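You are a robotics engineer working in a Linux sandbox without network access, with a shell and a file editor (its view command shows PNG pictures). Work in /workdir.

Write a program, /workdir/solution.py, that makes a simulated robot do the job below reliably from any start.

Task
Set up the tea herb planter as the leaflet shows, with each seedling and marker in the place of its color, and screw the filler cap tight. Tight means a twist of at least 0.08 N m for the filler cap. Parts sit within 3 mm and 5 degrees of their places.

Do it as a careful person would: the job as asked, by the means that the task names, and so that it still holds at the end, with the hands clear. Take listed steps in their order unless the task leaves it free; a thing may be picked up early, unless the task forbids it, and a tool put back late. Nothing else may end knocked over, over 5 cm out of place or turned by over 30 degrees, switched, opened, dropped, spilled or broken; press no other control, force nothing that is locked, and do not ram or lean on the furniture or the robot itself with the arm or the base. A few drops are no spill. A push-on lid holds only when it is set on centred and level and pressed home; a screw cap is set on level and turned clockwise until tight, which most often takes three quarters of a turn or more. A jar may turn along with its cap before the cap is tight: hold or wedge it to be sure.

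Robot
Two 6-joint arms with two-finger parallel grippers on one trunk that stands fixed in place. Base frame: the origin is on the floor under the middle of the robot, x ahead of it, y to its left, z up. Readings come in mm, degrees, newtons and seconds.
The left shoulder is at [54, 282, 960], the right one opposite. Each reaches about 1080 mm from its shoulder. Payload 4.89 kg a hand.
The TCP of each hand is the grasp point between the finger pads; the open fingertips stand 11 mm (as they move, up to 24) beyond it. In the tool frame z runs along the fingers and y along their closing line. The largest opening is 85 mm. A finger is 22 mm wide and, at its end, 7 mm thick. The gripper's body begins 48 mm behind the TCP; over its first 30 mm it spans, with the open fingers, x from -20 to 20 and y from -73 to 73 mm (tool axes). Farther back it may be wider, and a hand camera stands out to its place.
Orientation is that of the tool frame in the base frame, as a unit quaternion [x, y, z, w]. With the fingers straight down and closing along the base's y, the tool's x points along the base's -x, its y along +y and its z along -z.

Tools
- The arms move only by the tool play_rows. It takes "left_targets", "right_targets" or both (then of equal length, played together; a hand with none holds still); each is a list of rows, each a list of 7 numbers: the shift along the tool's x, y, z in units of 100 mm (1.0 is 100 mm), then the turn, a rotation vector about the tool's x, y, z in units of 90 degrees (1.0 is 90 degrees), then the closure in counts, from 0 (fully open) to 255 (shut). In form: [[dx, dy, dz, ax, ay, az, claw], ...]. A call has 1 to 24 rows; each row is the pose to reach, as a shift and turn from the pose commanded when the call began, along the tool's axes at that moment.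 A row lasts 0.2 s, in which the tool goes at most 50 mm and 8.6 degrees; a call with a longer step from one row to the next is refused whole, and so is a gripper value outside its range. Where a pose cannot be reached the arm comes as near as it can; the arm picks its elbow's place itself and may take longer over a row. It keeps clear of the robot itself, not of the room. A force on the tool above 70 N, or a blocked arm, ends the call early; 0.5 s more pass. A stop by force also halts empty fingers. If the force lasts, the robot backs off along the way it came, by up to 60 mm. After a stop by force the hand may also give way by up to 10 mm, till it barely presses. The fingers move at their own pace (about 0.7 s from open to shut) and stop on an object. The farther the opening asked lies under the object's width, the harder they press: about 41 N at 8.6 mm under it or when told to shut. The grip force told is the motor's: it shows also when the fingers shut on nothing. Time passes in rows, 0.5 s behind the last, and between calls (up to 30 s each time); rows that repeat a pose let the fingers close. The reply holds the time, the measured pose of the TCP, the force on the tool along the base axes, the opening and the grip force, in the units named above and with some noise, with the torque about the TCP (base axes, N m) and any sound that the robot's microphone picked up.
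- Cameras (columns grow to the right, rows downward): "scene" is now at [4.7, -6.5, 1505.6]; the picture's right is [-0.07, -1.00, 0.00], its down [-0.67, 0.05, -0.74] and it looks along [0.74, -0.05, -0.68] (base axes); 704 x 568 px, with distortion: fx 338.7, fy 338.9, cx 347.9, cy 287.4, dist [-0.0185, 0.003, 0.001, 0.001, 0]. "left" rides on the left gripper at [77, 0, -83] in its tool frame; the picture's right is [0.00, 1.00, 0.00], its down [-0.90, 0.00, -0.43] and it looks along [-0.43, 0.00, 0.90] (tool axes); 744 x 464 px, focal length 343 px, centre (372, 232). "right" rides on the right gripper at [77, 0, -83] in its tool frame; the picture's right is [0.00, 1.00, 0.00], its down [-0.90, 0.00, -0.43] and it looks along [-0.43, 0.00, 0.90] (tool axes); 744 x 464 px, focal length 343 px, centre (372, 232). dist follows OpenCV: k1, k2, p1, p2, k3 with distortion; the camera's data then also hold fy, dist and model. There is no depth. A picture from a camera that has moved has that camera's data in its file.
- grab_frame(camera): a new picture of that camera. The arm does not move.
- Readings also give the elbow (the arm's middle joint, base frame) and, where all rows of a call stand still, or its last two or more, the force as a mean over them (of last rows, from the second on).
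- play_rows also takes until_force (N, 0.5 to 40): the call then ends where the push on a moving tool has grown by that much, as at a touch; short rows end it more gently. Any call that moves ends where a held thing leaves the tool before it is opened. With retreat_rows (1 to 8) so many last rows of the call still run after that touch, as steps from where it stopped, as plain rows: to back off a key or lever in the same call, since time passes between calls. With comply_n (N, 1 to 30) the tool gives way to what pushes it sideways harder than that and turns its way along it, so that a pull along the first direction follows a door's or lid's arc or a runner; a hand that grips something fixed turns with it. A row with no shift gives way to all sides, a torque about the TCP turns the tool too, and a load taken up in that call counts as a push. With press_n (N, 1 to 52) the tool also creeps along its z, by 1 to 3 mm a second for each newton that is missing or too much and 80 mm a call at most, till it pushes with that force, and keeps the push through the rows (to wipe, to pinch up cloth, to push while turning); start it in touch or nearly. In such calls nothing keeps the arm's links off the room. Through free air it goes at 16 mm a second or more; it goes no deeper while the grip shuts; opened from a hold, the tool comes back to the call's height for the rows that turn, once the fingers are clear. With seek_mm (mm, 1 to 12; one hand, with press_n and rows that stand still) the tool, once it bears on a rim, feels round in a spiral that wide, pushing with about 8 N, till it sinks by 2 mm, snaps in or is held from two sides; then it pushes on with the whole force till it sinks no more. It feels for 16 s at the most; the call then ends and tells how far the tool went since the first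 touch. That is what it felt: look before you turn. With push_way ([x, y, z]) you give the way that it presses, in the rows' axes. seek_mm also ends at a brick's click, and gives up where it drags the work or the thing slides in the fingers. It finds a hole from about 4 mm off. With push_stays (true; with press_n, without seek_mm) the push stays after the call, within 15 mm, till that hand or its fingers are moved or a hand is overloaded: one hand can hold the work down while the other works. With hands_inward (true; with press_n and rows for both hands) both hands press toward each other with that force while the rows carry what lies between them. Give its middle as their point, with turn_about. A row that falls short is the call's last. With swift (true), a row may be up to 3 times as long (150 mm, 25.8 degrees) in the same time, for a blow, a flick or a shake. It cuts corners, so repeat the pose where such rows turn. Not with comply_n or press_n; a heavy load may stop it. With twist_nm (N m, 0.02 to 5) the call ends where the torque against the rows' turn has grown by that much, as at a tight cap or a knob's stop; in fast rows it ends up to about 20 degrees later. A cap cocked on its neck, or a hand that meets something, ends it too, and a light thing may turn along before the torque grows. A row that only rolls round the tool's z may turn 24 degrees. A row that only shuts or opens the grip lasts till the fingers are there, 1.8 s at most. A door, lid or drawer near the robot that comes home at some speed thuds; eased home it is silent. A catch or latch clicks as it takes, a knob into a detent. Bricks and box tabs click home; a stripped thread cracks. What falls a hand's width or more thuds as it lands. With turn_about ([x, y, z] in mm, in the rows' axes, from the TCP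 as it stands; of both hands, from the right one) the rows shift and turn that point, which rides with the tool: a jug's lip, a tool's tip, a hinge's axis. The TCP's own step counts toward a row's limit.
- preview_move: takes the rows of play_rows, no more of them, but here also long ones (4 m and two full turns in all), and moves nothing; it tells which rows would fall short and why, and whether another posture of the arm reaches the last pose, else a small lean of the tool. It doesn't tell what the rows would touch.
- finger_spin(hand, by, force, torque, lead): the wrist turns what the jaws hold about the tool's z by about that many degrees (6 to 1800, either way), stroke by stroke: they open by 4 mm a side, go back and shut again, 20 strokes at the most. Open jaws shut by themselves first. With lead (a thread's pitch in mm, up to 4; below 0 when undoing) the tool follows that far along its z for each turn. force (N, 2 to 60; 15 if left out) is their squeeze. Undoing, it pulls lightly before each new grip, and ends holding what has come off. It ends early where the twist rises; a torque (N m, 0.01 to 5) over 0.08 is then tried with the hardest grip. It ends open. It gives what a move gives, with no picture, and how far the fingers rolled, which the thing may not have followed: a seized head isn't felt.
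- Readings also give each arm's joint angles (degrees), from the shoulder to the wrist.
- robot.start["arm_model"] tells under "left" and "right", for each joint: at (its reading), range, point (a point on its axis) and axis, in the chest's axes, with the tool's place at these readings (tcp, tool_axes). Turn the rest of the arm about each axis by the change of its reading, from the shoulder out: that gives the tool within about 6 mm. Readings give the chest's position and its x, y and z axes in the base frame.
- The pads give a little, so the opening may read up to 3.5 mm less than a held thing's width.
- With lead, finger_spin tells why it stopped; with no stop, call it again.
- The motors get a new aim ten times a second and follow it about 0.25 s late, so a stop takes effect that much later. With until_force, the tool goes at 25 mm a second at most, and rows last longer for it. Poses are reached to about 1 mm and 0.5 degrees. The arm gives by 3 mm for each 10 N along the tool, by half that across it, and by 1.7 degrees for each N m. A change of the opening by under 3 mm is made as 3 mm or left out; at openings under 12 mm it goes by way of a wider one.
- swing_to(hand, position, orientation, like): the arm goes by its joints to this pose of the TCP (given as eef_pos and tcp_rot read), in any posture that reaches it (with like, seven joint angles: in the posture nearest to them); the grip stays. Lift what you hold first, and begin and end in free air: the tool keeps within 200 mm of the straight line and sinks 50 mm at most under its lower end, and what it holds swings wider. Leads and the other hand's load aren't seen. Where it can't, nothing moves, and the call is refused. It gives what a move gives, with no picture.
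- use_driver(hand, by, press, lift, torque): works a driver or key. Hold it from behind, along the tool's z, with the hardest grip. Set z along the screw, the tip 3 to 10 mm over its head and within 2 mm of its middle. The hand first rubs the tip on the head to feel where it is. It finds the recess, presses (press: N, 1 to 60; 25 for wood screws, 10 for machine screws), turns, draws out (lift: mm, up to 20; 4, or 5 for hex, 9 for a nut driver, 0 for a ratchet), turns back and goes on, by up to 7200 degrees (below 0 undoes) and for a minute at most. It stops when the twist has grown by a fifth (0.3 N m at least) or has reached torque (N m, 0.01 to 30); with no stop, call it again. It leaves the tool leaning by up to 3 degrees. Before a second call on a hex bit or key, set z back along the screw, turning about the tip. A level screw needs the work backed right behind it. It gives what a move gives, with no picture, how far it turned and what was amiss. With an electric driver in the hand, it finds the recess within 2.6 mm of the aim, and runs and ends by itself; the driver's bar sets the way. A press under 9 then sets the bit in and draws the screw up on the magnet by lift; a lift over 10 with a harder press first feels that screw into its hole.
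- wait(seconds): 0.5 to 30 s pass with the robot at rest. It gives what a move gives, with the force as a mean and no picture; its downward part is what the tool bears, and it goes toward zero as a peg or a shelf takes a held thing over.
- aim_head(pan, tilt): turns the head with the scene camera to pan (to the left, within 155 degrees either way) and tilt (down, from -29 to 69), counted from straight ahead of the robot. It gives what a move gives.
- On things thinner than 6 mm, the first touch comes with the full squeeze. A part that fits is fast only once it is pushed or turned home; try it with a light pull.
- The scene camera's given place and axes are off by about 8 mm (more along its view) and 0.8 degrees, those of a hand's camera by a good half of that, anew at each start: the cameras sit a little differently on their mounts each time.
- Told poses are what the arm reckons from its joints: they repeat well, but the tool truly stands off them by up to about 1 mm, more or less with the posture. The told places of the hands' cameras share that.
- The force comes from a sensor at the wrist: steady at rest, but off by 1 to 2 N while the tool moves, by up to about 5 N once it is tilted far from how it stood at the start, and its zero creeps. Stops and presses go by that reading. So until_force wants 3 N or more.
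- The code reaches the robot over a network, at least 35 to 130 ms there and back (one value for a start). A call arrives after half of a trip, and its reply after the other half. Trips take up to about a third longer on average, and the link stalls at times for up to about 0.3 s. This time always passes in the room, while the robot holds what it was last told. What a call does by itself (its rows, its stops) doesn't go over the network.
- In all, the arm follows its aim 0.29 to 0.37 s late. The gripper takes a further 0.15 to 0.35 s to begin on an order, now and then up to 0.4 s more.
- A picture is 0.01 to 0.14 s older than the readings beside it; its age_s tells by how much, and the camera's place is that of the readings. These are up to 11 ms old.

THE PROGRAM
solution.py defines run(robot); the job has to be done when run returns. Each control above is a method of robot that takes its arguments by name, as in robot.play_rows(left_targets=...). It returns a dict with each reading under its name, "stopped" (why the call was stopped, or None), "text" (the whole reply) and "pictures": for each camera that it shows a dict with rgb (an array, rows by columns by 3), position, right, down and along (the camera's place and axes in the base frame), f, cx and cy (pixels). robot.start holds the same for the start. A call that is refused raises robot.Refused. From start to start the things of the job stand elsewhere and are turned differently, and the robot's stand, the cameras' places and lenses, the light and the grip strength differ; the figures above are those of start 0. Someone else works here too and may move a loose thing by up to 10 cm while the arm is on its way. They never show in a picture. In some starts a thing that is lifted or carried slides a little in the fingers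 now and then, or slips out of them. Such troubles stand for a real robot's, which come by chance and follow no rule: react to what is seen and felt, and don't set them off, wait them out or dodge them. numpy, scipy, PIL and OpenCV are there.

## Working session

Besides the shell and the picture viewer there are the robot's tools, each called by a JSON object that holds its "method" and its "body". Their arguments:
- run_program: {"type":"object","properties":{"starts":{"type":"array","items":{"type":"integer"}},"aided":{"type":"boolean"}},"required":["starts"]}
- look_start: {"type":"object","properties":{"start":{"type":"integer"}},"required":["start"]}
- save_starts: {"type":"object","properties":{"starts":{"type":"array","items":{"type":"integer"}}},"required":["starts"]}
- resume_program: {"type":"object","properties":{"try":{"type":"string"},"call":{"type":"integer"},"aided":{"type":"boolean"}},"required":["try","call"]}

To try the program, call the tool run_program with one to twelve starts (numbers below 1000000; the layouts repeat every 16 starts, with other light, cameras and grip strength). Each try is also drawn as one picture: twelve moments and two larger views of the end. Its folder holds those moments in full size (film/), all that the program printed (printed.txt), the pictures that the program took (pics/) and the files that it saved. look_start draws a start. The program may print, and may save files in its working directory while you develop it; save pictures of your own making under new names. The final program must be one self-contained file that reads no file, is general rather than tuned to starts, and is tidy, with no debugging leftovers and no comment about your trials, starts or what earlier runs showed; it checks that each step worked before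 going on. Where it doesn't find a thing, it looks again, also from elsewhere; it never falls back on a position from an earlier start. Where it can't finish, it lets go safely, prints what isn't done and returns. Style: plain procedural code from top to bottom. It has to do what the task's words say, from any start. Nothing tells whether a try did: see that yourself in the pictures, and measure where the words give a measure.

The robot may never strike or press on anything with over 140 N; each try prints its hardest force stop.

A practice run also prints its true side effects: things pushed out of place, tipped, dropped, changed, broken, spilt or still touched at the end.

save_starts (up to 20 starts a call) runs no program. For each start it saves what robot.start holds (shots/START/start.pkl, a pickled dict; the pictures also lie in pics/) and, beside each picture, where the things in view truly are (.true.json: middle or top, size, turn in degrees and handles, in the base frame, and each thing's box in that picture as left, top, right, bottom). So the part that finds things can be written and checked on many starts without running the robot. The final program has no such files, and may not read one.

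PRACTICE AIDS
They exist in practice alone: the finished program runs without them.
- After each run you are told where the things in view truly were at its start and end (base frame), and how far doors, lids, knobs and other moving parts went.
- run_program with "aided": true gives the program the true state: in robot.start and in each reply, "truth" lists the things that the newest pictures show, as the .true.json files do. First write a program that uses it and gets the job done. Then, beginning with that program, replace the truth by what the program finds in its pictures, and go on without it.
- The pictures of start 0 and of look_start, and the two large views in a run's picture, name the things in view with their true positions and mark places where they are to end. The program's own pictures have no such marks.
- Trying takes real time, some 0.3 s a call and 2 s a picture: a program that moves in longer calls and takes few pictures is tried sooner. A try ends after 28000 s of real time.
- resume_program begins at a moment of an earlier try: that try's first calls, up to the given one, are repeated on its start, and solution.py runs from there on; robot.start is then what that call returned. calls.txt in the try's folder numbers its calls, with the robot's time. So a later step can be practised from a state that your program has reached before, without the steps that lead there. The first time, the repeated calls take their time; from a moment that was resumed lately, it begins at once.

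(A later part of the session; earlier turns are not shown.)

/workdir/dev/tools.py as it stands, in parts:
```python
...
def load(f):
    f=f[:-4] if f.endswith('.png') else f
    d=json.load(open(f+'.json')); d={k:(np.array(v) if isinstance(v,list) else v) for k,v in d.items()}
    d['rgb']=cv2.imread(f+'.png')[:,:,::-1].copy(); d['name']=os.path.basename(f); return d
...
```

{"method": "run_program", "body": {"starts": [208,209,210,211,212,213,214,215,216,217]}}

```text
start 208: the program ran to its end; ended at 1033 s after 570 calls; force stops 0; side effects: none; picture: runs/044_start208/film.png
truly, at the start (base frame, mm): planter trough middle [953.0, -47.0, 776.0], turned -91.0 degrees; planter deck middle [746.0, -75.0, 758.0], turned -89.0 degrees; filler strainer middle [765.0, 356.0, 760.0], turned -127.0 degrees; net pot middle [720.0, 181.0, 766.0], turned -98.0 degrees; net pot middle [706.0, 289.0, 766.0], turned -87.0 degrees; net pot middle [800.0, 172.0, 766.0], turned -100.0 degrees; net pot middle [790.0, 263.0, 766.0], turned -92.0 degrees; mint seedling middle [840.0, -329.0, 784.0], turned -95.0 degrees; chamomile seedling middle [728.0, -319.0, 784.0], turned -95.0 degrees; lavender seedling middle [895.0, -333.0, 784.0], turned -95.0 degrees; hibiscus seedling middle [784.0, -324.0, 784.0], turned -95.0 degrees; seedling dome middle [891.0, 197.0, 763.0], turned -98.0 degrees; seedling dome middle [891.0, 294.0, 763.0], turned -85.0 degrees; seedling dome middle [1013.0, 182.0, 763.0], turned -112.0 degrees; seedling dome middle [1034.0, 302.0, 763.0], turned -89.0 degrees; mint marker middle [779.0, -387.0, 767.0], turned -95.0 degrees
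truly, at the end (base frame, mm): planter trough middle [765.0, -73.0, 776.0], turned -89.0 degrees; planter deck middle [766.0, -74.0, 822.0], turned -89.0 degrees; net pot middle [773.0, -74.0, 807.0], turned -128.0 degrees; net pot middle [771.0, 63.0, 807.0], turned -130.0 degrees; net pot middle [775.0, -144.0, 807.0], turned -114.0 degrees; net pot middle [772.0, -5.0, 807.0], turned -137.0 degrees; mint seedling middle [773.0, 64.0, 823.0], turned -89.0 degrees; chamomile seedling middle [773.0, -5.0, 823.0], turned -89.0 degrees; lavender seedling middle [775.0, -75.0, 823.0], turned -89.0 degrees; hibiscus seedling middle [776.0, -144.0, 823.0], turned -89.0 degrees; seedling dome middle [775.0, -143.0, 847.0], turned -128.0 degrees; seedling dome middle [772.0, -6.0, 847.0], turned -130.0 degrees; seedling dome middle [773.0, -74.0, 847.0], turned -127.0 degrees; seedling dome middle [771.0, 63.0, 847.0], turned -178.0 degrees; mint marker middle [719.0, 63.0, 820.0], turned -90.0 degrees; chamomile marker middle [721.0, -6.0, 820.0], turned -89.0 degrees

start 209: the program ran to its end; ended at 1078 s after 600 calls; force stops 0; side effects: none; picture: runs/044_start209/film.png
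truly, at the start (base frame, mm): planter trough middle [941.0, -66.0, 776.0], turned -99.0 degrees; planter deck middle [744.0, -58.0, 758.0], turned -89.0 degrees; filler strainer middle [785.0, 389.0, 760.0], turned -124.0 degrees; net pot middle [705.0, 193.0, 766.0], turned -76.0 degrees; net pot middle [717.0, 286.0, 766.0], turned -77.0 degrees; net pot middle [828.0, 185.0, 766.0], turned -85.0 degrees; net pot middle [805.0, 257.0, 766.0], turned -90.0 degrees; mint seedling middle [902.0, -354.0, 784.0], turned -96.0 degrees; chamomile seedling middle [790.0, -343.0, 784.0], turned -96.0 degrees; lavender seedling middle [957.0, -359.0, 784.0], turned -96.0 degrees; hibiscus seedling middle [846.0, -348.0, 784.0], turned -96.0 degrees; seedling dome middle [904.0, 194.0, 763.0], turned -82.0 degrees; seedling dome middle [893.0, 271.0, 763.0], turned -93.0 degrees; seedling dome middle [982.0, 166.0, 763.0], turned -80.0 degrees; seedling dome middle [980.0, 297.0, 763.0], turned -117.0 degrees; mint marker middle [839.0, -411.0, 767.0], turned -96.0 degrees
truly, at the end (base frame, mm): planter trough middle [767.0, -58.0, 776.0], turned -89.0 degrees; planter deck middle [768.0, -59.0, 822.0], turned -89.0 degrees; net pot middle [777.0, -60.0, 807.0], turned -105.0 degrees; net pot middle [775.0, 77.0, 807.0], turned -120.0 degrees; net pot middle [778.0, -129.0, 807.0], turned -85.0 degrees; net pot middle [775.0, 8.0, 807.0], turned -134.0 degrees; mint seedling middle [776.0, 78.0, 823.0], turned -88.0 degrees; chamomile seedling middle [776.0, 9.0, 823.0], turned -89.0 degrees; lavender seedling middle [777.0, -60.0, 823.0], turned -89.0 degrees; hibiscus seedling middle [779.0, -129.0, 823.0], turned -90.0 degrees; seedling dome middle [778.0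, -129.0, 847.0], turned -66.0 degrees; seedling dome middle [776.0, 8.0, 847.0], turned -138.0 degrees; seedling dome middle [777.0, -61.0, 847.0], turned -124.0 degrees; seedling dome middle [775.0, 76.0, 847.0], turned -162.0 degrees; mint marker middle [723.0, 77.0, 820.0], turned -89.0 degrees; chamomile marker middle [724.0, 9.0, 820.0], turned -89.0 degrees

start 210: the program ran to its end; ended at 1064 s after 568 calls; force stops 0; side effects: none; picture: runs/044_start210/film.png
truly, at the start (base frame, mm): planter trough middle [952.0, -75.0, 776.0], turned -92.0 degrees; planter deck middle [772.0, -53.0, 758.0], turned -96.0 degrees; filler strainer middle [819.0, 336.0, 760.0], turned -101.0 degrees; net pot middle [719.0, 181.0, 766.0], turned -96.0 degrees; net pot middle [722.0, 313.0, 766.0], turned -99.0 degrees; net pot middle [803.0, 180.0, 766.0], turned -91.0 degrees; net pot middle [810.0, 273.0, 766.0], turned -90.0 degrees; mint seedling middle [858.0, -329.0, 784.0], turned -91.0 degrees; chamomile seedling middle [746.0, -328.0, 784.0], turned -91.0 degrees; lavender seedling middle [914.0, -330.0, 784.0], turned -91.0 degrees; hibiscus seedling middle [802.0, -328.0, 784.0], turned -91.0 degrees; seedling dome middle [904.0, 160.0, 763.0], turned -83.0 degrees; seedling dome middle [881.0, 237.0, 763.0], turned -98.0 degrees; seedling dome middle [1031.0, 157.0, 763.0], turned -80.0 degrees; seedling dome middle [955.0, 297.0, 763.0], turned -92.0 degrees; mint marker middle [801.0, -391.0, 767.0], turned -91.0 degrees
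truly, at the end (base frame, mm): planter trough middle [773.0, -52.0, 776.0], turned -96.0 degrees; planter deck middle [773.0, -52.0, 822.0], turned -96.0 degrees; net pot middle [781.0, -54.0, 807.0], turned -42.0 degrees; net pot middle [796.0, 84.0, 807.0], turned -61.0 degrees; net pot middle [775.0, -122.0, 807.0], turned -82.0 degrees; net pot middle [788.0, 14.0, 807.0], turned -51.0 degrees; mint seedling middle [798.0, 84.0, 823.0], turned -96.0 degrees; chamomile seedling middle [790.0, 15.0, 823.0], turned -96.0 degrees; lavender seedling middle [782.0, -55.0, 823.0], turned -96.0 degrees; hibiscus seedling middle [775.0, -122.0, 823.0], turned -81.0 degrees; seedling dome middle [775.0, -122.0, 847.0], turned 180.0 degrees; seedling dome middle [781.0, -54.0, 847.0], turned -150.0 degrees; seedling dome middle [789.0, 14.0, 847.0], turned -176.0 degrees; seedling dome middle [796.0, 84.0, 847.0], turned -144.0 degrees; mint marker middle [744.0, 89.0, 820.0], turned -96.0 degrees; chamomile marker middle [737.0, 20.0, 820.0], turned -96.0 degrees

start 211: the program ran to its end; ended at 1081 s after 572 calls; force stops 0; side effects: none; picture: runs/044_start211/film.png
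truly, at the start (base frame, mm): planter trough middle [952.0, -38.0, 776.0], turned -90.0 degrees; planter deck middle [778.0, -63.0, 758.0], turned -94.0 degrees; filler strainer middle [867.0, 387.0, 760.0], turned -97.0 degrees; net pot middle [733.0, 184.0, 766.0], turned -98.0 degrees; net pot middle [724.0, 284.0, 766.0], turned -93.0 degrees; net pot middle [822.0, 193.0, 766.0], turned -89.0 degrees; net pot middle [796.0, 277.0, 766.0], turned -92.0 degrees; mint seedling middle [858.0, -349.0, 784.0], turned -72.0 degrees; chamomile seedling middle [751.0, -383.0, 784.0], turned -72.0 degrees; lavender seedling middle [911.0, -332.0, 784.0], turned -72.0 degrees; hibiscus seedling middle [804.0, -366.0, 784.0], turned -72.0 degrees; seedling dome middle [897.0, 199.0, 763.0], turned -101.0 degrees; seedling dome middle [894.0, 295.0, 763.0], turned -83.0 degrees; seedling dome middle [1074.0, 179.0, 763.0], turned -108.0 degrees; seedling dome middle [1011.0, 261.0, 763.0], turned -86.0 degrees; mint marker middle [824.0, -426.0, 767.0], turned -72.0 degrees
truly, at the end (base frame, mm): planter trough middle [778.0, -62.0, 776.0], turned -94.0 degrees; planter deck middle [779.0, -62.0, 822.0], turned -94.0 degrees; net pot middle [781.0, -133.0, 807.0], turned -117.0 degrees; net pot middle [797.0, 74.0, 807.0], turned -52.0 degrees; net pot middle [786.0, -65.0, 807.0], turned -63.0 degrees; net pot middle [792.0, 4.0, 807.0], turned -51.0 degrees; mint seedling middle [798.0, 74.0, 823.0], turned -80.0 degrees; chamomile seedling middle [793.0, 5.0, 823.0], turned -79.0 degrees; lavender seedling middle [788.0, -64.0, 823.0], turned -79.0 degrees; hibiscus seedling middle [782.0, -132.0, 823.0], turned -64.0 degrees; seedling dome middle [781.0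, -133.0, 847.0], turned -136.0 degrees; seedling dome middle [786.0, -64.0, 847.0], turned -131.0 degrees; seedling dome middle [792.0, 4.0, 847.0], turned 157.0 degrees; seedling dome middle [797.0, 73.0, 847.0], turned -136.0 degrees; mint marker middle [745.0, 78.0, 820.0], turned -94.0 degrees; chamomile marker middle [740.0, 9.0, 820.0], turned -94.0 degrees

start 212: the program ran to its end; ended at 994 s after 568 calls; force stops 0; side effects: none; picture: runs/044_start212/film.png
truly, at the start (base frame, mm): planter trough middle [964.0, -69.0, 776.0], turned -101.0 degrees; planter deck middle [751.0, -72.0, 758.0], turned -85.0 degrees; filler strainer middle [799.0, 328.0, 760.0], turned -92.0 degrees; net pot middle [701.0, 175.0, 766.0], turned -85.0 degrees; net pot middle [716.0, 280.0, 766.0], turned -74.0 degrees; net pot middle [783.0, 176.0, 766.0], turned -57.0 degrees; net pot middle [831.0, 257.0, 766.0], turned -89.0 degrees; mint seedling middle [849.0, -341.0, 784.0], turned -100.0 degrees; chamomile seedling middle [738.0, -322.0, 784.0], turned -100.0 degrees; lavender seedling middle [904.0, -351.0, 784.0], turned -100.0 degrees; hibiscus seedling middle [794.0, -332.0, 784.0], turned -100.0 degrees; seedling dome middle [901.0, 199.0, 763.0], turned -96.0 degrees; seedling dome middle [905.0, 273.0, 763.0], turned -86.0 degrees; seedling dome middle [1006.0, 172.0, 763.0], turned -78.0 degrees; seedling dome middle [1030.0, 265.0, 763.0], turned -56.0 degrees; mint marker middle [783.0, -394.0, 767.0], turned -100.0 degrees
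truly, at the end (base frame, mm): planter trough middle [766.0, -71.0, 776.0], turned -86.0 degrees; planter deck middle [767.0, -70.0, 822.0], turned -86.0 degrees; net pot middle [775.0, -71.0, 807.0], turned -110.0 degrees; net pot middle [764.0, 67.0, 807.0], turned -115.0 degrees; net pot middle [781.0, -140.0, 807.0], turned -67.0 degrees; net pot middle [770.0, -2.0, 807.0], turned -129.0 degrees; mint seedling middle [764.0, 67.0, 823.0], turned -101.0 degrees; chamomile seedling middle [770.0, -1.0, 823.0], turned -101.0 degrees; lavender seedling middle [777.0, -71.0, 823.0], turned -100.0 degrees; hibiscus seedling middle [782.0, -141.0, 823.0], turned -115.0 degrees; seedling dome middle [781.0, -140.0, 847.0], turned -167.0 degrees; seedling dome middle [770.0, -2.0, 847.0], turned -126.0 degrees; seedling dome middle [775.0, -71.0, 847.0], turned -103.0 degrees; seedling dome middle [764.0, 66.0, 847.0], turned -142.0 degrees; mint marker middle [712.0, 62.0, 820.0], turned -85.0 degrees; chamomile marker middle [718.0, -6.0, 820.0], turned -86.0 degrees

start 213: the program ran to its end; ended at 1104 s after 579 calls; force stops 0; side effects: none; picture: runs/044_start213/film.png
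truly, at the start (base frame, mm): planter trough middle [943.0, -57.0, 776.0], turned -84.0 degrees; planter deck middle [754.0, -63.0, 758.0], turned -88.0 degrees; filler strainer middle [808.0, 384.0, 760.0], turned -102.0 degrees; net pot middle [729.0, 193.0, 766.0], turned -106.0 degrees; net pot middle [733.0, 304.0, 766.0], turned -88.0 degrees; net pot middle [810.0, 183.0, 766.0], turned -84.0 degrees; net pot middle [808.0, 276.0, 766.0], turned -89.0 degrees; mint seedling middle [929.0, -381.0, 784.0], turned -128.0 degrees; chamomile seedling middle [840.0, -312.0, 784.0], turned -128.0 degrees; lavender seedling middle [973.0, -415.0, 784.0], turned -128.0 degrees; hibiscus seedling middle [884.0, -347.0, 784.0], turned -128.0 degrees; seedling dome middle [885.0, 181.0, 763.0], turned -90.0 degrees; seedling dome middle [880.0, 286.0, 763.0], turned -96.0 degrees; seedling dome middle [986.0, 184.0, 763.0], turned -66.0 degrees; seedling dome middle [964.0, 258.0, 763.0], turned -86.0 degrees; mint marker middle [846.0, -396.0, 767.0], turned -128.0 degrees
truly, at the end (base frame, mm): planter trough middle [768.0, -61.0, 776.0], turned -87.0 degrees; planter deck middle [768.0, -61.0, 822.0], turned -87.0 degrees; net pot middle [776.0, -61.0, 807.0], turned -132.0 degrees; net pot middle [770.0, 76.0, 807.0], turned -129.0 degrees; net pot middle [779.0, -130.0, 807.0], turned -83.0 degrees; net pot middle [773.0, 7.0, 807.0], turned -131.0 degrees; mint seedling middle [770.0, 76.0, 823.0], turned -132.0 degrees; chamomile seedling middle [773.0, 7.0, 823.0], turned -132.0 degrees; lavender seedling middle [775.0, -62.0, 823.0], turned -133.0 degrees; hibiscus seedling middle [778.0, -131.0, 823.0], turned -132.0 degrees; seedling dome middle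 [779.0, -130.0, 847.0], turned -116.0 degrees; seedling dome middle [773.0, 7.0, 847.0], turned -143.0 degrees; seedling dome middle [775.0, -62.0, 847.0], turned -78.0 degrees; seedling dome middle [770.0, 75.0, 847.0], turned -128.0 degrees; mint marker middle [718.0, 74.0, 820.0], turned -87.0 degrees; chamomile marker middle [721.0, 5.0, 820.0], turned -87.0 degrees

start 214: the program ran to its end; ended at 1088 s after 603 calls; force stops 0; side effects: none; picture: runs/044_start214/film.png
truly, at the start (base frame, mm): planter trough middle [964.0, -39.0, 776.0], turned -94.0 degrees; planter deck middle [756.0, -99.0, 758.0], turned -95.0 degrees; filler strainer middle [784.0, 351.0, 760.0], turned -96.0 degrees; net pot middle [704.0, 143.0, 766.0], turned -107.0 degrees; net pot middle [729.0, 284.0, 766.0], turned -82.0 degrees; net pot middle [810.0, 181.0, 766.0], turned -60.0 degrees; net pot middle [813.0, 274.0, 766.0], turned -88.0 degrees; mint seedling middle [922.0, -366.0, 784.0], turned -104.0 degrees; chamomile seedling middle [813.0, -338.0, 784.0], turned -104.0 degrees; lavender seedling middle [976.0, -379.0, 784.0], turned -104.0 degrees; hibiscus seedling middle [867.0, -352.0, 784.0], turned -104.0 degrees; seedling dome middle [893.0, 201.0, 763.0], turned -81.0 degrees; seedling dome middle [899.0, 272.0, 763.0], turned -86.0 degrees; seedling dome middle [1023.0, 199.0, 763.0], turned -107.0 degrees; seedling dome middle [1053.0, 275.0, 763.0], turned -82.0 degrees; mint marker middle [852.0, -413.0, 767.0], turned -104.0 degrees
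truly, at the end (base frame, mm): planter trough middle [766.0, -85.0, 776.0], turned -95.0 degrees; planter deck middle [766.0, -85.0, 822.0], turned -95.0 degrees; net pot middle [768.0, -154.0, 807.0], turned -128.0 degrees; net pot middle [785.0, 51.0, 807.0], turned -40.0 degrees; net pot middle [774.0, -86.0, 807.0], turned -34.0 degrees; net pot middle [779.0, -18.0, 807.0], turned -48.0 degrees; mint seedling middle [786.0, 50.0, 823.0], turned -110.0 degrees; chamomile seedling middle [780.0, -17.0, 823.0], turned -110.0 degrees; lavender seedling middle [775.0, -86.0, 823.0], turned -110.0 degrees; hibiscus seedling middle [769.0, -155.0, 823.0], turned -95.0 degrees; seedling dome middle [768.0, -154.0, 847.0], turned -160.0 degrees; seedling dome middle [779.0, -18.0, 847.0], turned -45.0 degrees; seedling dome middle [774.0, -86.0, 847.0], turned 172.0 degrees; seedling dome middle [785.0, 51.0, 847.0], turned 168.0 degrees; mint marker middle [734.0, 56.0, 820.0], turned -95.0 degrees; chamomile marker middle [728.0, -13.0, 820.0], turned -95.0 degrees

start 215: the program ran to its end; ended at 1066 s after 570 calls; force stops 0; side effects: none; picture: runs/044_start215/film.png
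truly, at the start (base frame, mm): planter trough middle [959.0, -74.0, 776.0], turned -86.0 degrees; planter deck middle [766.0, -63.0, 758.0], turned -90.0 degrees; filler strainer middle [937.0, 408.0, 760.0], turned -90.0 degrees; net pot middle [699.0, 200.0, 766.0], turned -88.0 degrees; net pot middle [733.0, 277.0, 766.0], turned -97.0 degrees; net pot middle [780.0, 175.0, 766.0], turned -104.0 degrees; net pot middle [810.0, 273.0, 766.0], turned -90.0 degrees; mint seedling middle [845.0, -314.0, 784.0], turned -92.0 degrees; chamomile seedling middle [733.0, -309.0, 784.0], turned -92.0 degrees; lavender seedling middle [901.0, -316.0, 784.0], turned -92.0 degrees; hibiscus seedling middle [789.0, -311.0, 784.0], turned -92.0 degrees; seedling dome middle [897.0, 158.0, 763.0], turned -76.0 degrees; seedling dome middle [888.0, 243.0, 763.0], turned -87.0 degrees; seedling dome middle [1071.0, 190.0, 763.0], turned -94.0 degrees; seedling dome middle [888.0, 326.0, 763.0], turned -111.0 degrees; mint marker middle [786.0, -374.0, 767.0], turned -92.0 degrees
truly, at the end (base frame, mm): planter trough middle [767.0, -62.0, 776.0], turned -90.0 degrees; planter deck middle [768.0, -63.0, 822.0], turned -90.0 degrees; net pot middle [775.0, -63.0, 807.0], turned -118.0 degrees; net pot middle [775.0, 75.0, 807.0], turned -142.0 degrees; net pot middle [776.0, -132.0, 807.0], turned -89.0 degrees; net pot middle [775.0, 6.0, 807.0], turned -134.0 degrees; mint seedling middle [775.0, 74.0, 823.0], turned -89.0 degrees; chamomile seedling middle [776.0, 6.0, 823.0], turned -90.0 degrees; lavender seedling middle [777.0, -63.0, 823.0], turned -89.0 degrees; hibiscus seedling middle [777.0, -131.0, 823.0], turned -89.0 degrees; seedling dome middle [777.0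, -132.0, 847.0], turned -107.0 degrees; seedling dome middle [776.0, -63.0, 847.0], turned -162.0 degrees; seedling dome middle [775.0, 74.0, 847.0], turned 177.0 degrees; seedling dome middle [775.0, 6.0, 847.0], turned -156.0 degrees; mint marker middle [723.0, 74.0, 820.0], turned -90.0 degrees; chamomile marker middle [723.0, 5.0, 820.0], turned -90.0 degrees

start 216: the program ran to its end; ended at 1079 s after 575 calls; force stops 0; side effects: none; picture: runs/044_start216/film.png
truly, at the start (base frame, mm): planter trough middle [960.0, -59.0, 776.0], turned -82.0 degrees; planter deck middle [766.0, -69.0, 758.0], turned -85.0 degrees; filler strainer middle [719.0, 355.0, 760.0], turned -74.0 degrees; net pot middle [733.0, 171.0, 766.0], turned -103.0 degrees; net pot middle [726.0, 273.0, 766.0], turned -78.0 degrees; net pot middle [810.0, 188.0, 766.0], turned -90.0 degrees; net pot middle [803.0, 281.0, 766.0], turned -92.0 degrees; mint seedling middle [847.0, -331.0, 784.0], turned -96.0 degrees; chamomile seedling middle [736.0, -319.0, 784.0], turned -96.0 degrees; lavender seedling middle [903.0, -337.0, 784.0], turned -96.0 degrees; hibiscus seedling middle [791.0, -325.0, 784.0], turned -96.0 degrees; seedling dome middle [882.0, 192.0, 763.0], turned -98.0 degrees; seedling dome middle [886.0, 275.0, 763.0], turned -88.0 degrees; seedling dome middle [1064.0, 198.0, 763.0], turned -101.0 degrees; seedling dome middle [957.0, 285.0, 763.0], turned -94.0 degrees; mint marker middle [784.0, -388.0, 767.0], turned -96.0 degrees
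truly, at the end (base frame, mm): planter trough middle [766.0, -68.0, 776.0], turned -85.0 degrees; planter deck middle [767.0, -68.0, 822.0], turned -85.0 degrees; net pot middle [781.0, -137.0, 807.0], turned -98.0 degrees; net pot middle [769.0, 1.0, 807.0], turned -118.0 degrees; net pot middle [775.0, -68.0, 807.0], turned -115.0 degrees; net pot middle [762.0, 70.0, 807.0], turned -132.0 degrees; mint seedling middle [764.0, 70.0, 823.0], turned -85.0 degrees; chamomile seedling middle [770.0, 2.0, 823.0], turned -84.0 degrees; lavender seedling middle [777.0, -68.0, 823.0], turned -85.0 degrees; hibiscus seedling middle [783.0, -136.0, 823.0], turned -100.0 degrees; seedling dome middle [782.0, -137.0, 847.0], turned -151.0 degrees; seedling dome middle [776.0, -68.0, 847.0], turned -128.0 degrees; seedling dome middle [762.0, 70.0, 847.0], turned 175.0 degrees; seedling dome middle [769.0, 0.0, 847.0], turned -135.0 degrees; mint marker middle [710.0, 64.0, 820.0], turned -85.0 degrees; chamomile marker middle [717.0, -4.0, 820.0], turned -85.0 degrees

start 217: the program ran to its end; ended at 1062 s after 577 calls; force stops 0; side effects: none; picture: runs/044_start217/film.png
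truly, at the start (base frame, mm): planter trough middle [952.0, -48.0, 776.0], turned -83.0 degrees; planter deck middle [753.0, -75.0, 758.0], turned -90.0 degrees; filler strainer middle [800.0, 378.0, 760.0], turned -128.0 degrees; net pot middle [727.0, 198.0, 766.0], turned -98.0 degrees; net pot middle [734.0, 282.0, 766.0], turned -86.0 degrees; net pot middle [814.0, 202.0, 766.0], turned -88.0 degrees; net pot middle [810.0, 273.0, 766.0], turned -90.0 degrees; mint seedling middle [848.0, -320.0, 784.0], turned -85.0 degrees; chamomile seedling middle [736.0, -331.0, 784.0], turned -85.0 degrees; lavender seedling middle [904.0, -315.0, 784.0], turned -85.0 degrees; hibiscus seedling middle [792.0, -325.0, 784.0], turned -85.0 degrees; seedling dome middle [882.0, 190.0, 763.0], turned -90.0 degrees; seedling dome middle [893.0, 304.0, 763.0], turned -86.0 degrees; seedling dome middle [1055.0, 204.0, 763.0], turned -78.0 degrees; seedling dome middle [1085.0, 282.0, 763.0], turned -83.0 degrees; mint marker middle [798.0, -388.0, 767.0], turned -85.0 degrees
truly, at the end (base frame, mm): planter trough middle [768.0, -74.0, 776.0], turned -89.0 degrees; planter deck middle [768.0, -74.0, 822.0], turned -89.0 degrees; net pot middle [778.0, -143.0, 807.0], turned -127.0 degrees; net pot middle [774.0, 63.0, 807.0], turned -130.0 degrees; net pot middle [776.0, -74.0, 807.0], turned -86.0 degrees; net pot middle [775.0, -6.0, 807.0], turned -133.0 degrees; mint seedling middle [774.0, 63.0, 823.0], turned -91.0 degrees; chamomile seedling middle [776.0, -7.0, 823.0], turned -88.0 degrees; lavender seedling middle [777.0, -75.0, 823.0], turned -88.0 degrees; hibiscus seedling middle [779.0, -142.0, 823.0], turned -88.0 degrees; seedling dome middle [778.0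, -143.0, 847.0], turned -119.0 degrees; seedling dome middle [775.0, -6.0, 847.0], turned -130.0 degrees; seedling dome middle [776.0, -74.0, 847.0], turned -152.0 degrees; seedling dome middle [774.0, 62.0, 847.0], turned 172.0 degrees; mint marker middle [721.0, 62.0, 820.0], turned -89.0 degrees; chamomile marker middle [722.0, -7.0, 820.0], turned -89.0 degrees
```

```bash
cd /workdir; cp solution.py dev/solution_tally1.py; cp -r src src_v5; for d in runs/044_*; do echo $d $(wc -c < $d/printed.txt) $(grep -c "left the tool" $d/calls.txt) $(grep -ci "thud" $d/calls.txt); done; ls runs/044_start208 runs/044_start208/film; head -c 1500 runs/044_start208/calls.txt
```

```text
runs/044_start208 0 0 0
runs/044_start209 0 0 0
runs/044_start210 0 0 0
runs/044_start211 0 0 0
runs/044_start212 0 0 0
runs/044_start213 0 0 0
runs/044_start214 0 0 0
runs/044_start215 0 0 0
runs/044_start216 0 0 0
runs/044_start217 0 0 0
runs/044_start208:
calls.txt
film
film.png
pics
printed.txt
solution.py

runs/044_start208/film:
00_0s.png
01_40s.png
02_65s.png
03_108s.png
04_155s.png
05_219s.png
06_330s.png
07_461s.png
08_635s.png
09_831s.png
10_924s.png
11_1033s.png
1 1.7 s play_rows
2 3.7 s play_rows
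3 3.8 s grab_frame
4 5.7 s play_rows
5 5.7 s grab_frame
6 9.1 s play_rows
7 9.1 s grab_frame
8 11.8 s play_rows
9 11.9 s grab_frame
10 14.0 s play_rows
11 14.2 s grab_frame
12 18.3 s play_rows
13 18.4 s grab_frame
14 22.9 s play_rows
15 23.0 s grab_frame
16 25.5 s play_rows
17 25.6 s grab_frame
18 27.1 s play_rows
19 27.1 s grab_frame
20 28.6 s play_rows
21 28.7 s grab_frame
22 31.7 s play_rows
23 34.4 s play_rows
24 34.5 s grab_frame
25 36.3 s play_rows
26 36.4 s grab_frame
27 39.7 s play_rows
28 39.7 s grab_frame
29 42.5 s play_rows
30 42.5 s grab_frame
31 44.8 s play_rows
32 44.9 s grab_frame
33 49.0 s play_rows
34 49.1 s grab_frame
35 53.6 s play_rows
36 53.7 s grab_frame
37 55.4 s play_rows
38 55.5 s grab_frame
39 58.8 s play_rows
40 60.5 s play_rows
41 64.6 s play_rows
42 66.2 s play_rows
43 66.3 s grab_frame
44 67.5 s play_rows
45 68.6 s play_rows
46 69.7 s play_rows
47 72.9 s play_rows
48 74.6 s play_rows
49 78.7 s play_rows
50 80.6 s play_rows
51 84.8 s play_rows
52 86.0 s play_rows
53 86.1 s grab_frame
54 87.3 s play_rows
55 88.4 s play_rows
56 89.5 s play_rows
57 92.7 s play_rows
58 94.2 s play_rows
59 99.3 s play_rows
60 100.8 s play_rows
61 102.8 s play_rows
62 104.1 s play_rows
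63 108.2 s play_rows
64 109.2 s play_rows
65 109.3 s grab_frame
66 111.0 s play_rows
67 112.1 s play_rows
68 113.2 s play_rows
69 113.2 s grab_frame
70 114.4 s play_rows
71 115.5 s play_rows
72 116.5 s play_rows
73 119.4 s play_rows
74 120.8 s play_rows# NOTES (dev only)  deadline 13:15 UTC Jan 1
```

View /workdir/runs/044_start209/film.png

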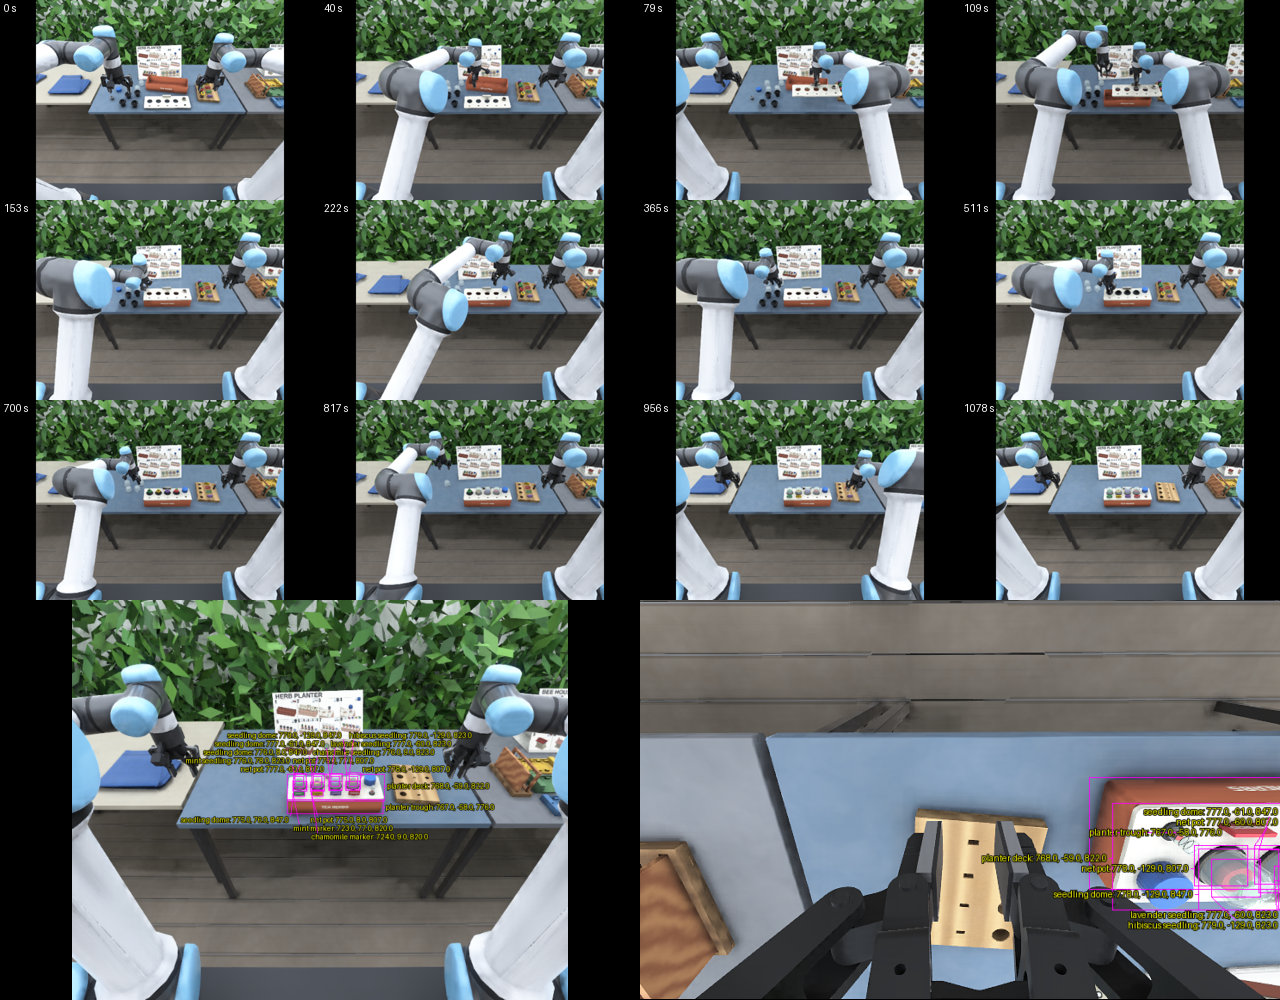

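```bash
cd /workdir
ls runs/044_start209/pics | tail -6; python3 - <<'EOF'
import glob,cv2,numpy as np
ims=[]
for d in sorted(glob.glob('runs/044_start*')):
    p=sorted(glob.glob(d+'/pics/*right*.png')+glob.glob(d+'/pics/*right*.jpg'))
    print(d,len(glob.glob(d+'/pics/*.png')),p[-1], sum('grab_frame' in l for l in open(d+'/calls.txt')))
    im=cv2.imread(p[-1]); im=cv2.resize(im,(620,387)); cv2.putText(im,d[-3:],(5,25),0,0.9,(0,255,255),2); ims.append(im)
ims+= [0*ims[0]]*2
cv2.imwrite('v/a.png',np.vstack([np.hstack(ims[i:i+3]) for i in range(0,12,3)]))
EOF
```

```text
634_right.json
634_right.png
642_right.json
642_right.png
653_right.json
653_right.png
runs/044_start208 123 runs/044_start208/pics/622_right.png 120
runs/044_start209 129 runs/044_start209/pics/653_right.png 126
runs/044_start210 123 runs/044_start210/pics/618_right.png 120
runs/044_start211 123 runs/044_start211/pics/623_right.png 120
runs/044_start212 123 runs/044_start212/pics/617_right.png 120
runs/044_start213 123 runs/044_start213/pics/629_right.png 120
runs/044_start214 130 runs/044_start214/pics/655_right.png 127
runs/044_start215 123 runs/044_start215/pics/621_right.png 120
runs/044_start216 123 runs/044_start216/pics/627_right.png 120
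runs/044_start217 123 runs/044_start217/pics/629_right.png 120
```

View /workdir/v/a.png

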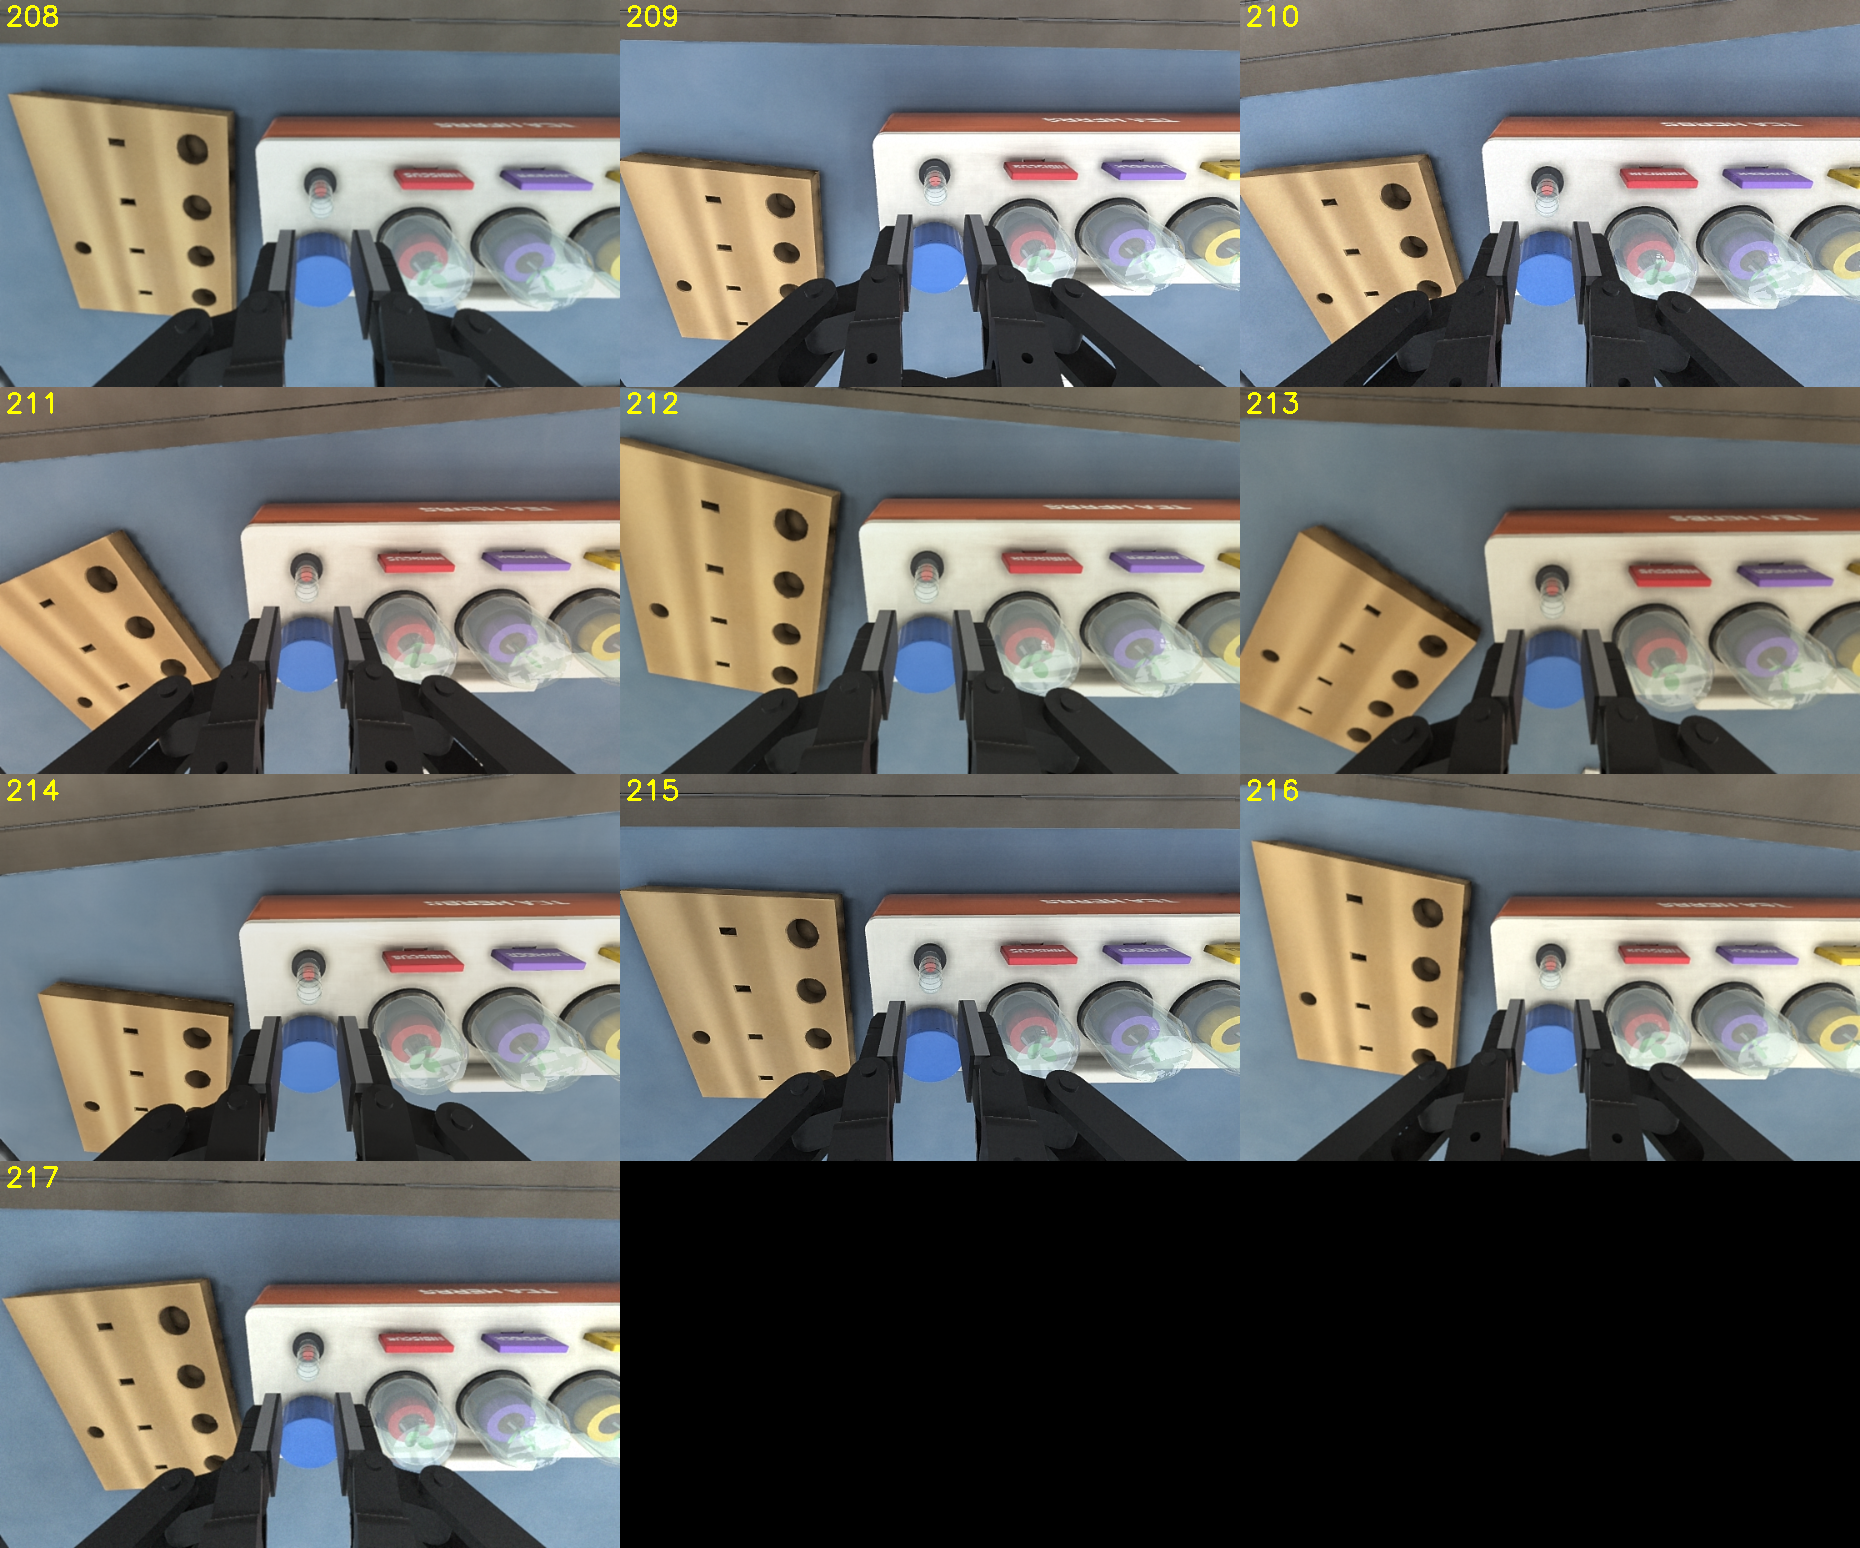

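```bash
cd /workdir; python3 - <<'EOF'
import glob,cv2,numpy as np,json
def seq(d):
    ps=sorted(glob.glob(d+'/pics/*.json'))[3:]
    return [(p[:-5],json.load(open(p))) for p in ps]
for s in (208,209,214):
    S=seq(f'runs/044_start{s}')
    print(s,''.join(p.split('_')[-1][0] for p,_ in S))
print(list(S[0][1].keys()))
EOF
```

```text
208 rrrrrrrrrrllllllllrllllllllllllllrrllllllllllllllllllllrrrrrrrrrrrrrrrrrrrrllllllllllllllllllllrrrrrrrrrrrrrrrrrrrrrrrrr
209 rrrrrrrrrrllllllllrllllllllllllllllllllrrllllllllllllllllllllrrrrrrrrrrrrrrrrrrrrllllllllllllllllllllrrrrrrrrrrrrrrrrrrrrrrrrr
214 rrrrrrrrrrllllllllrlllllllllllllllllllllrrllllllllllllllllllllrrrrrrrrrrrrrrrrrrrrllllllllllllllllllllrrrrrrrrrrrrrrrrrrrrrrrrr
['position', 'right', 'down', 'along', 'f', 'cx', 'cy', 'age_s']
```

```bash
cd /workdir; python3 - <<'EOF'
import glob,cv2,numpy as np,json
ims=[]
for s in (209,214):
    ps=sorted(glob.glob(f'runs/044_start{s}/pics/*.png'))[3:]
    for i in range(22,40):
        im=cv2.resize(cv2.imread(ps[i]),(310,193)); cv2.putText(im,f'{s}:{i}',(5,18),0,0.6,(0,255,255),2); ims.append(im)
cv2.imwrite('v/a.png',np.vstack([np.hstack(ims[i:i+6]) for i in range(0,36,6)]))
EOF
```

```text
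(no output)
```

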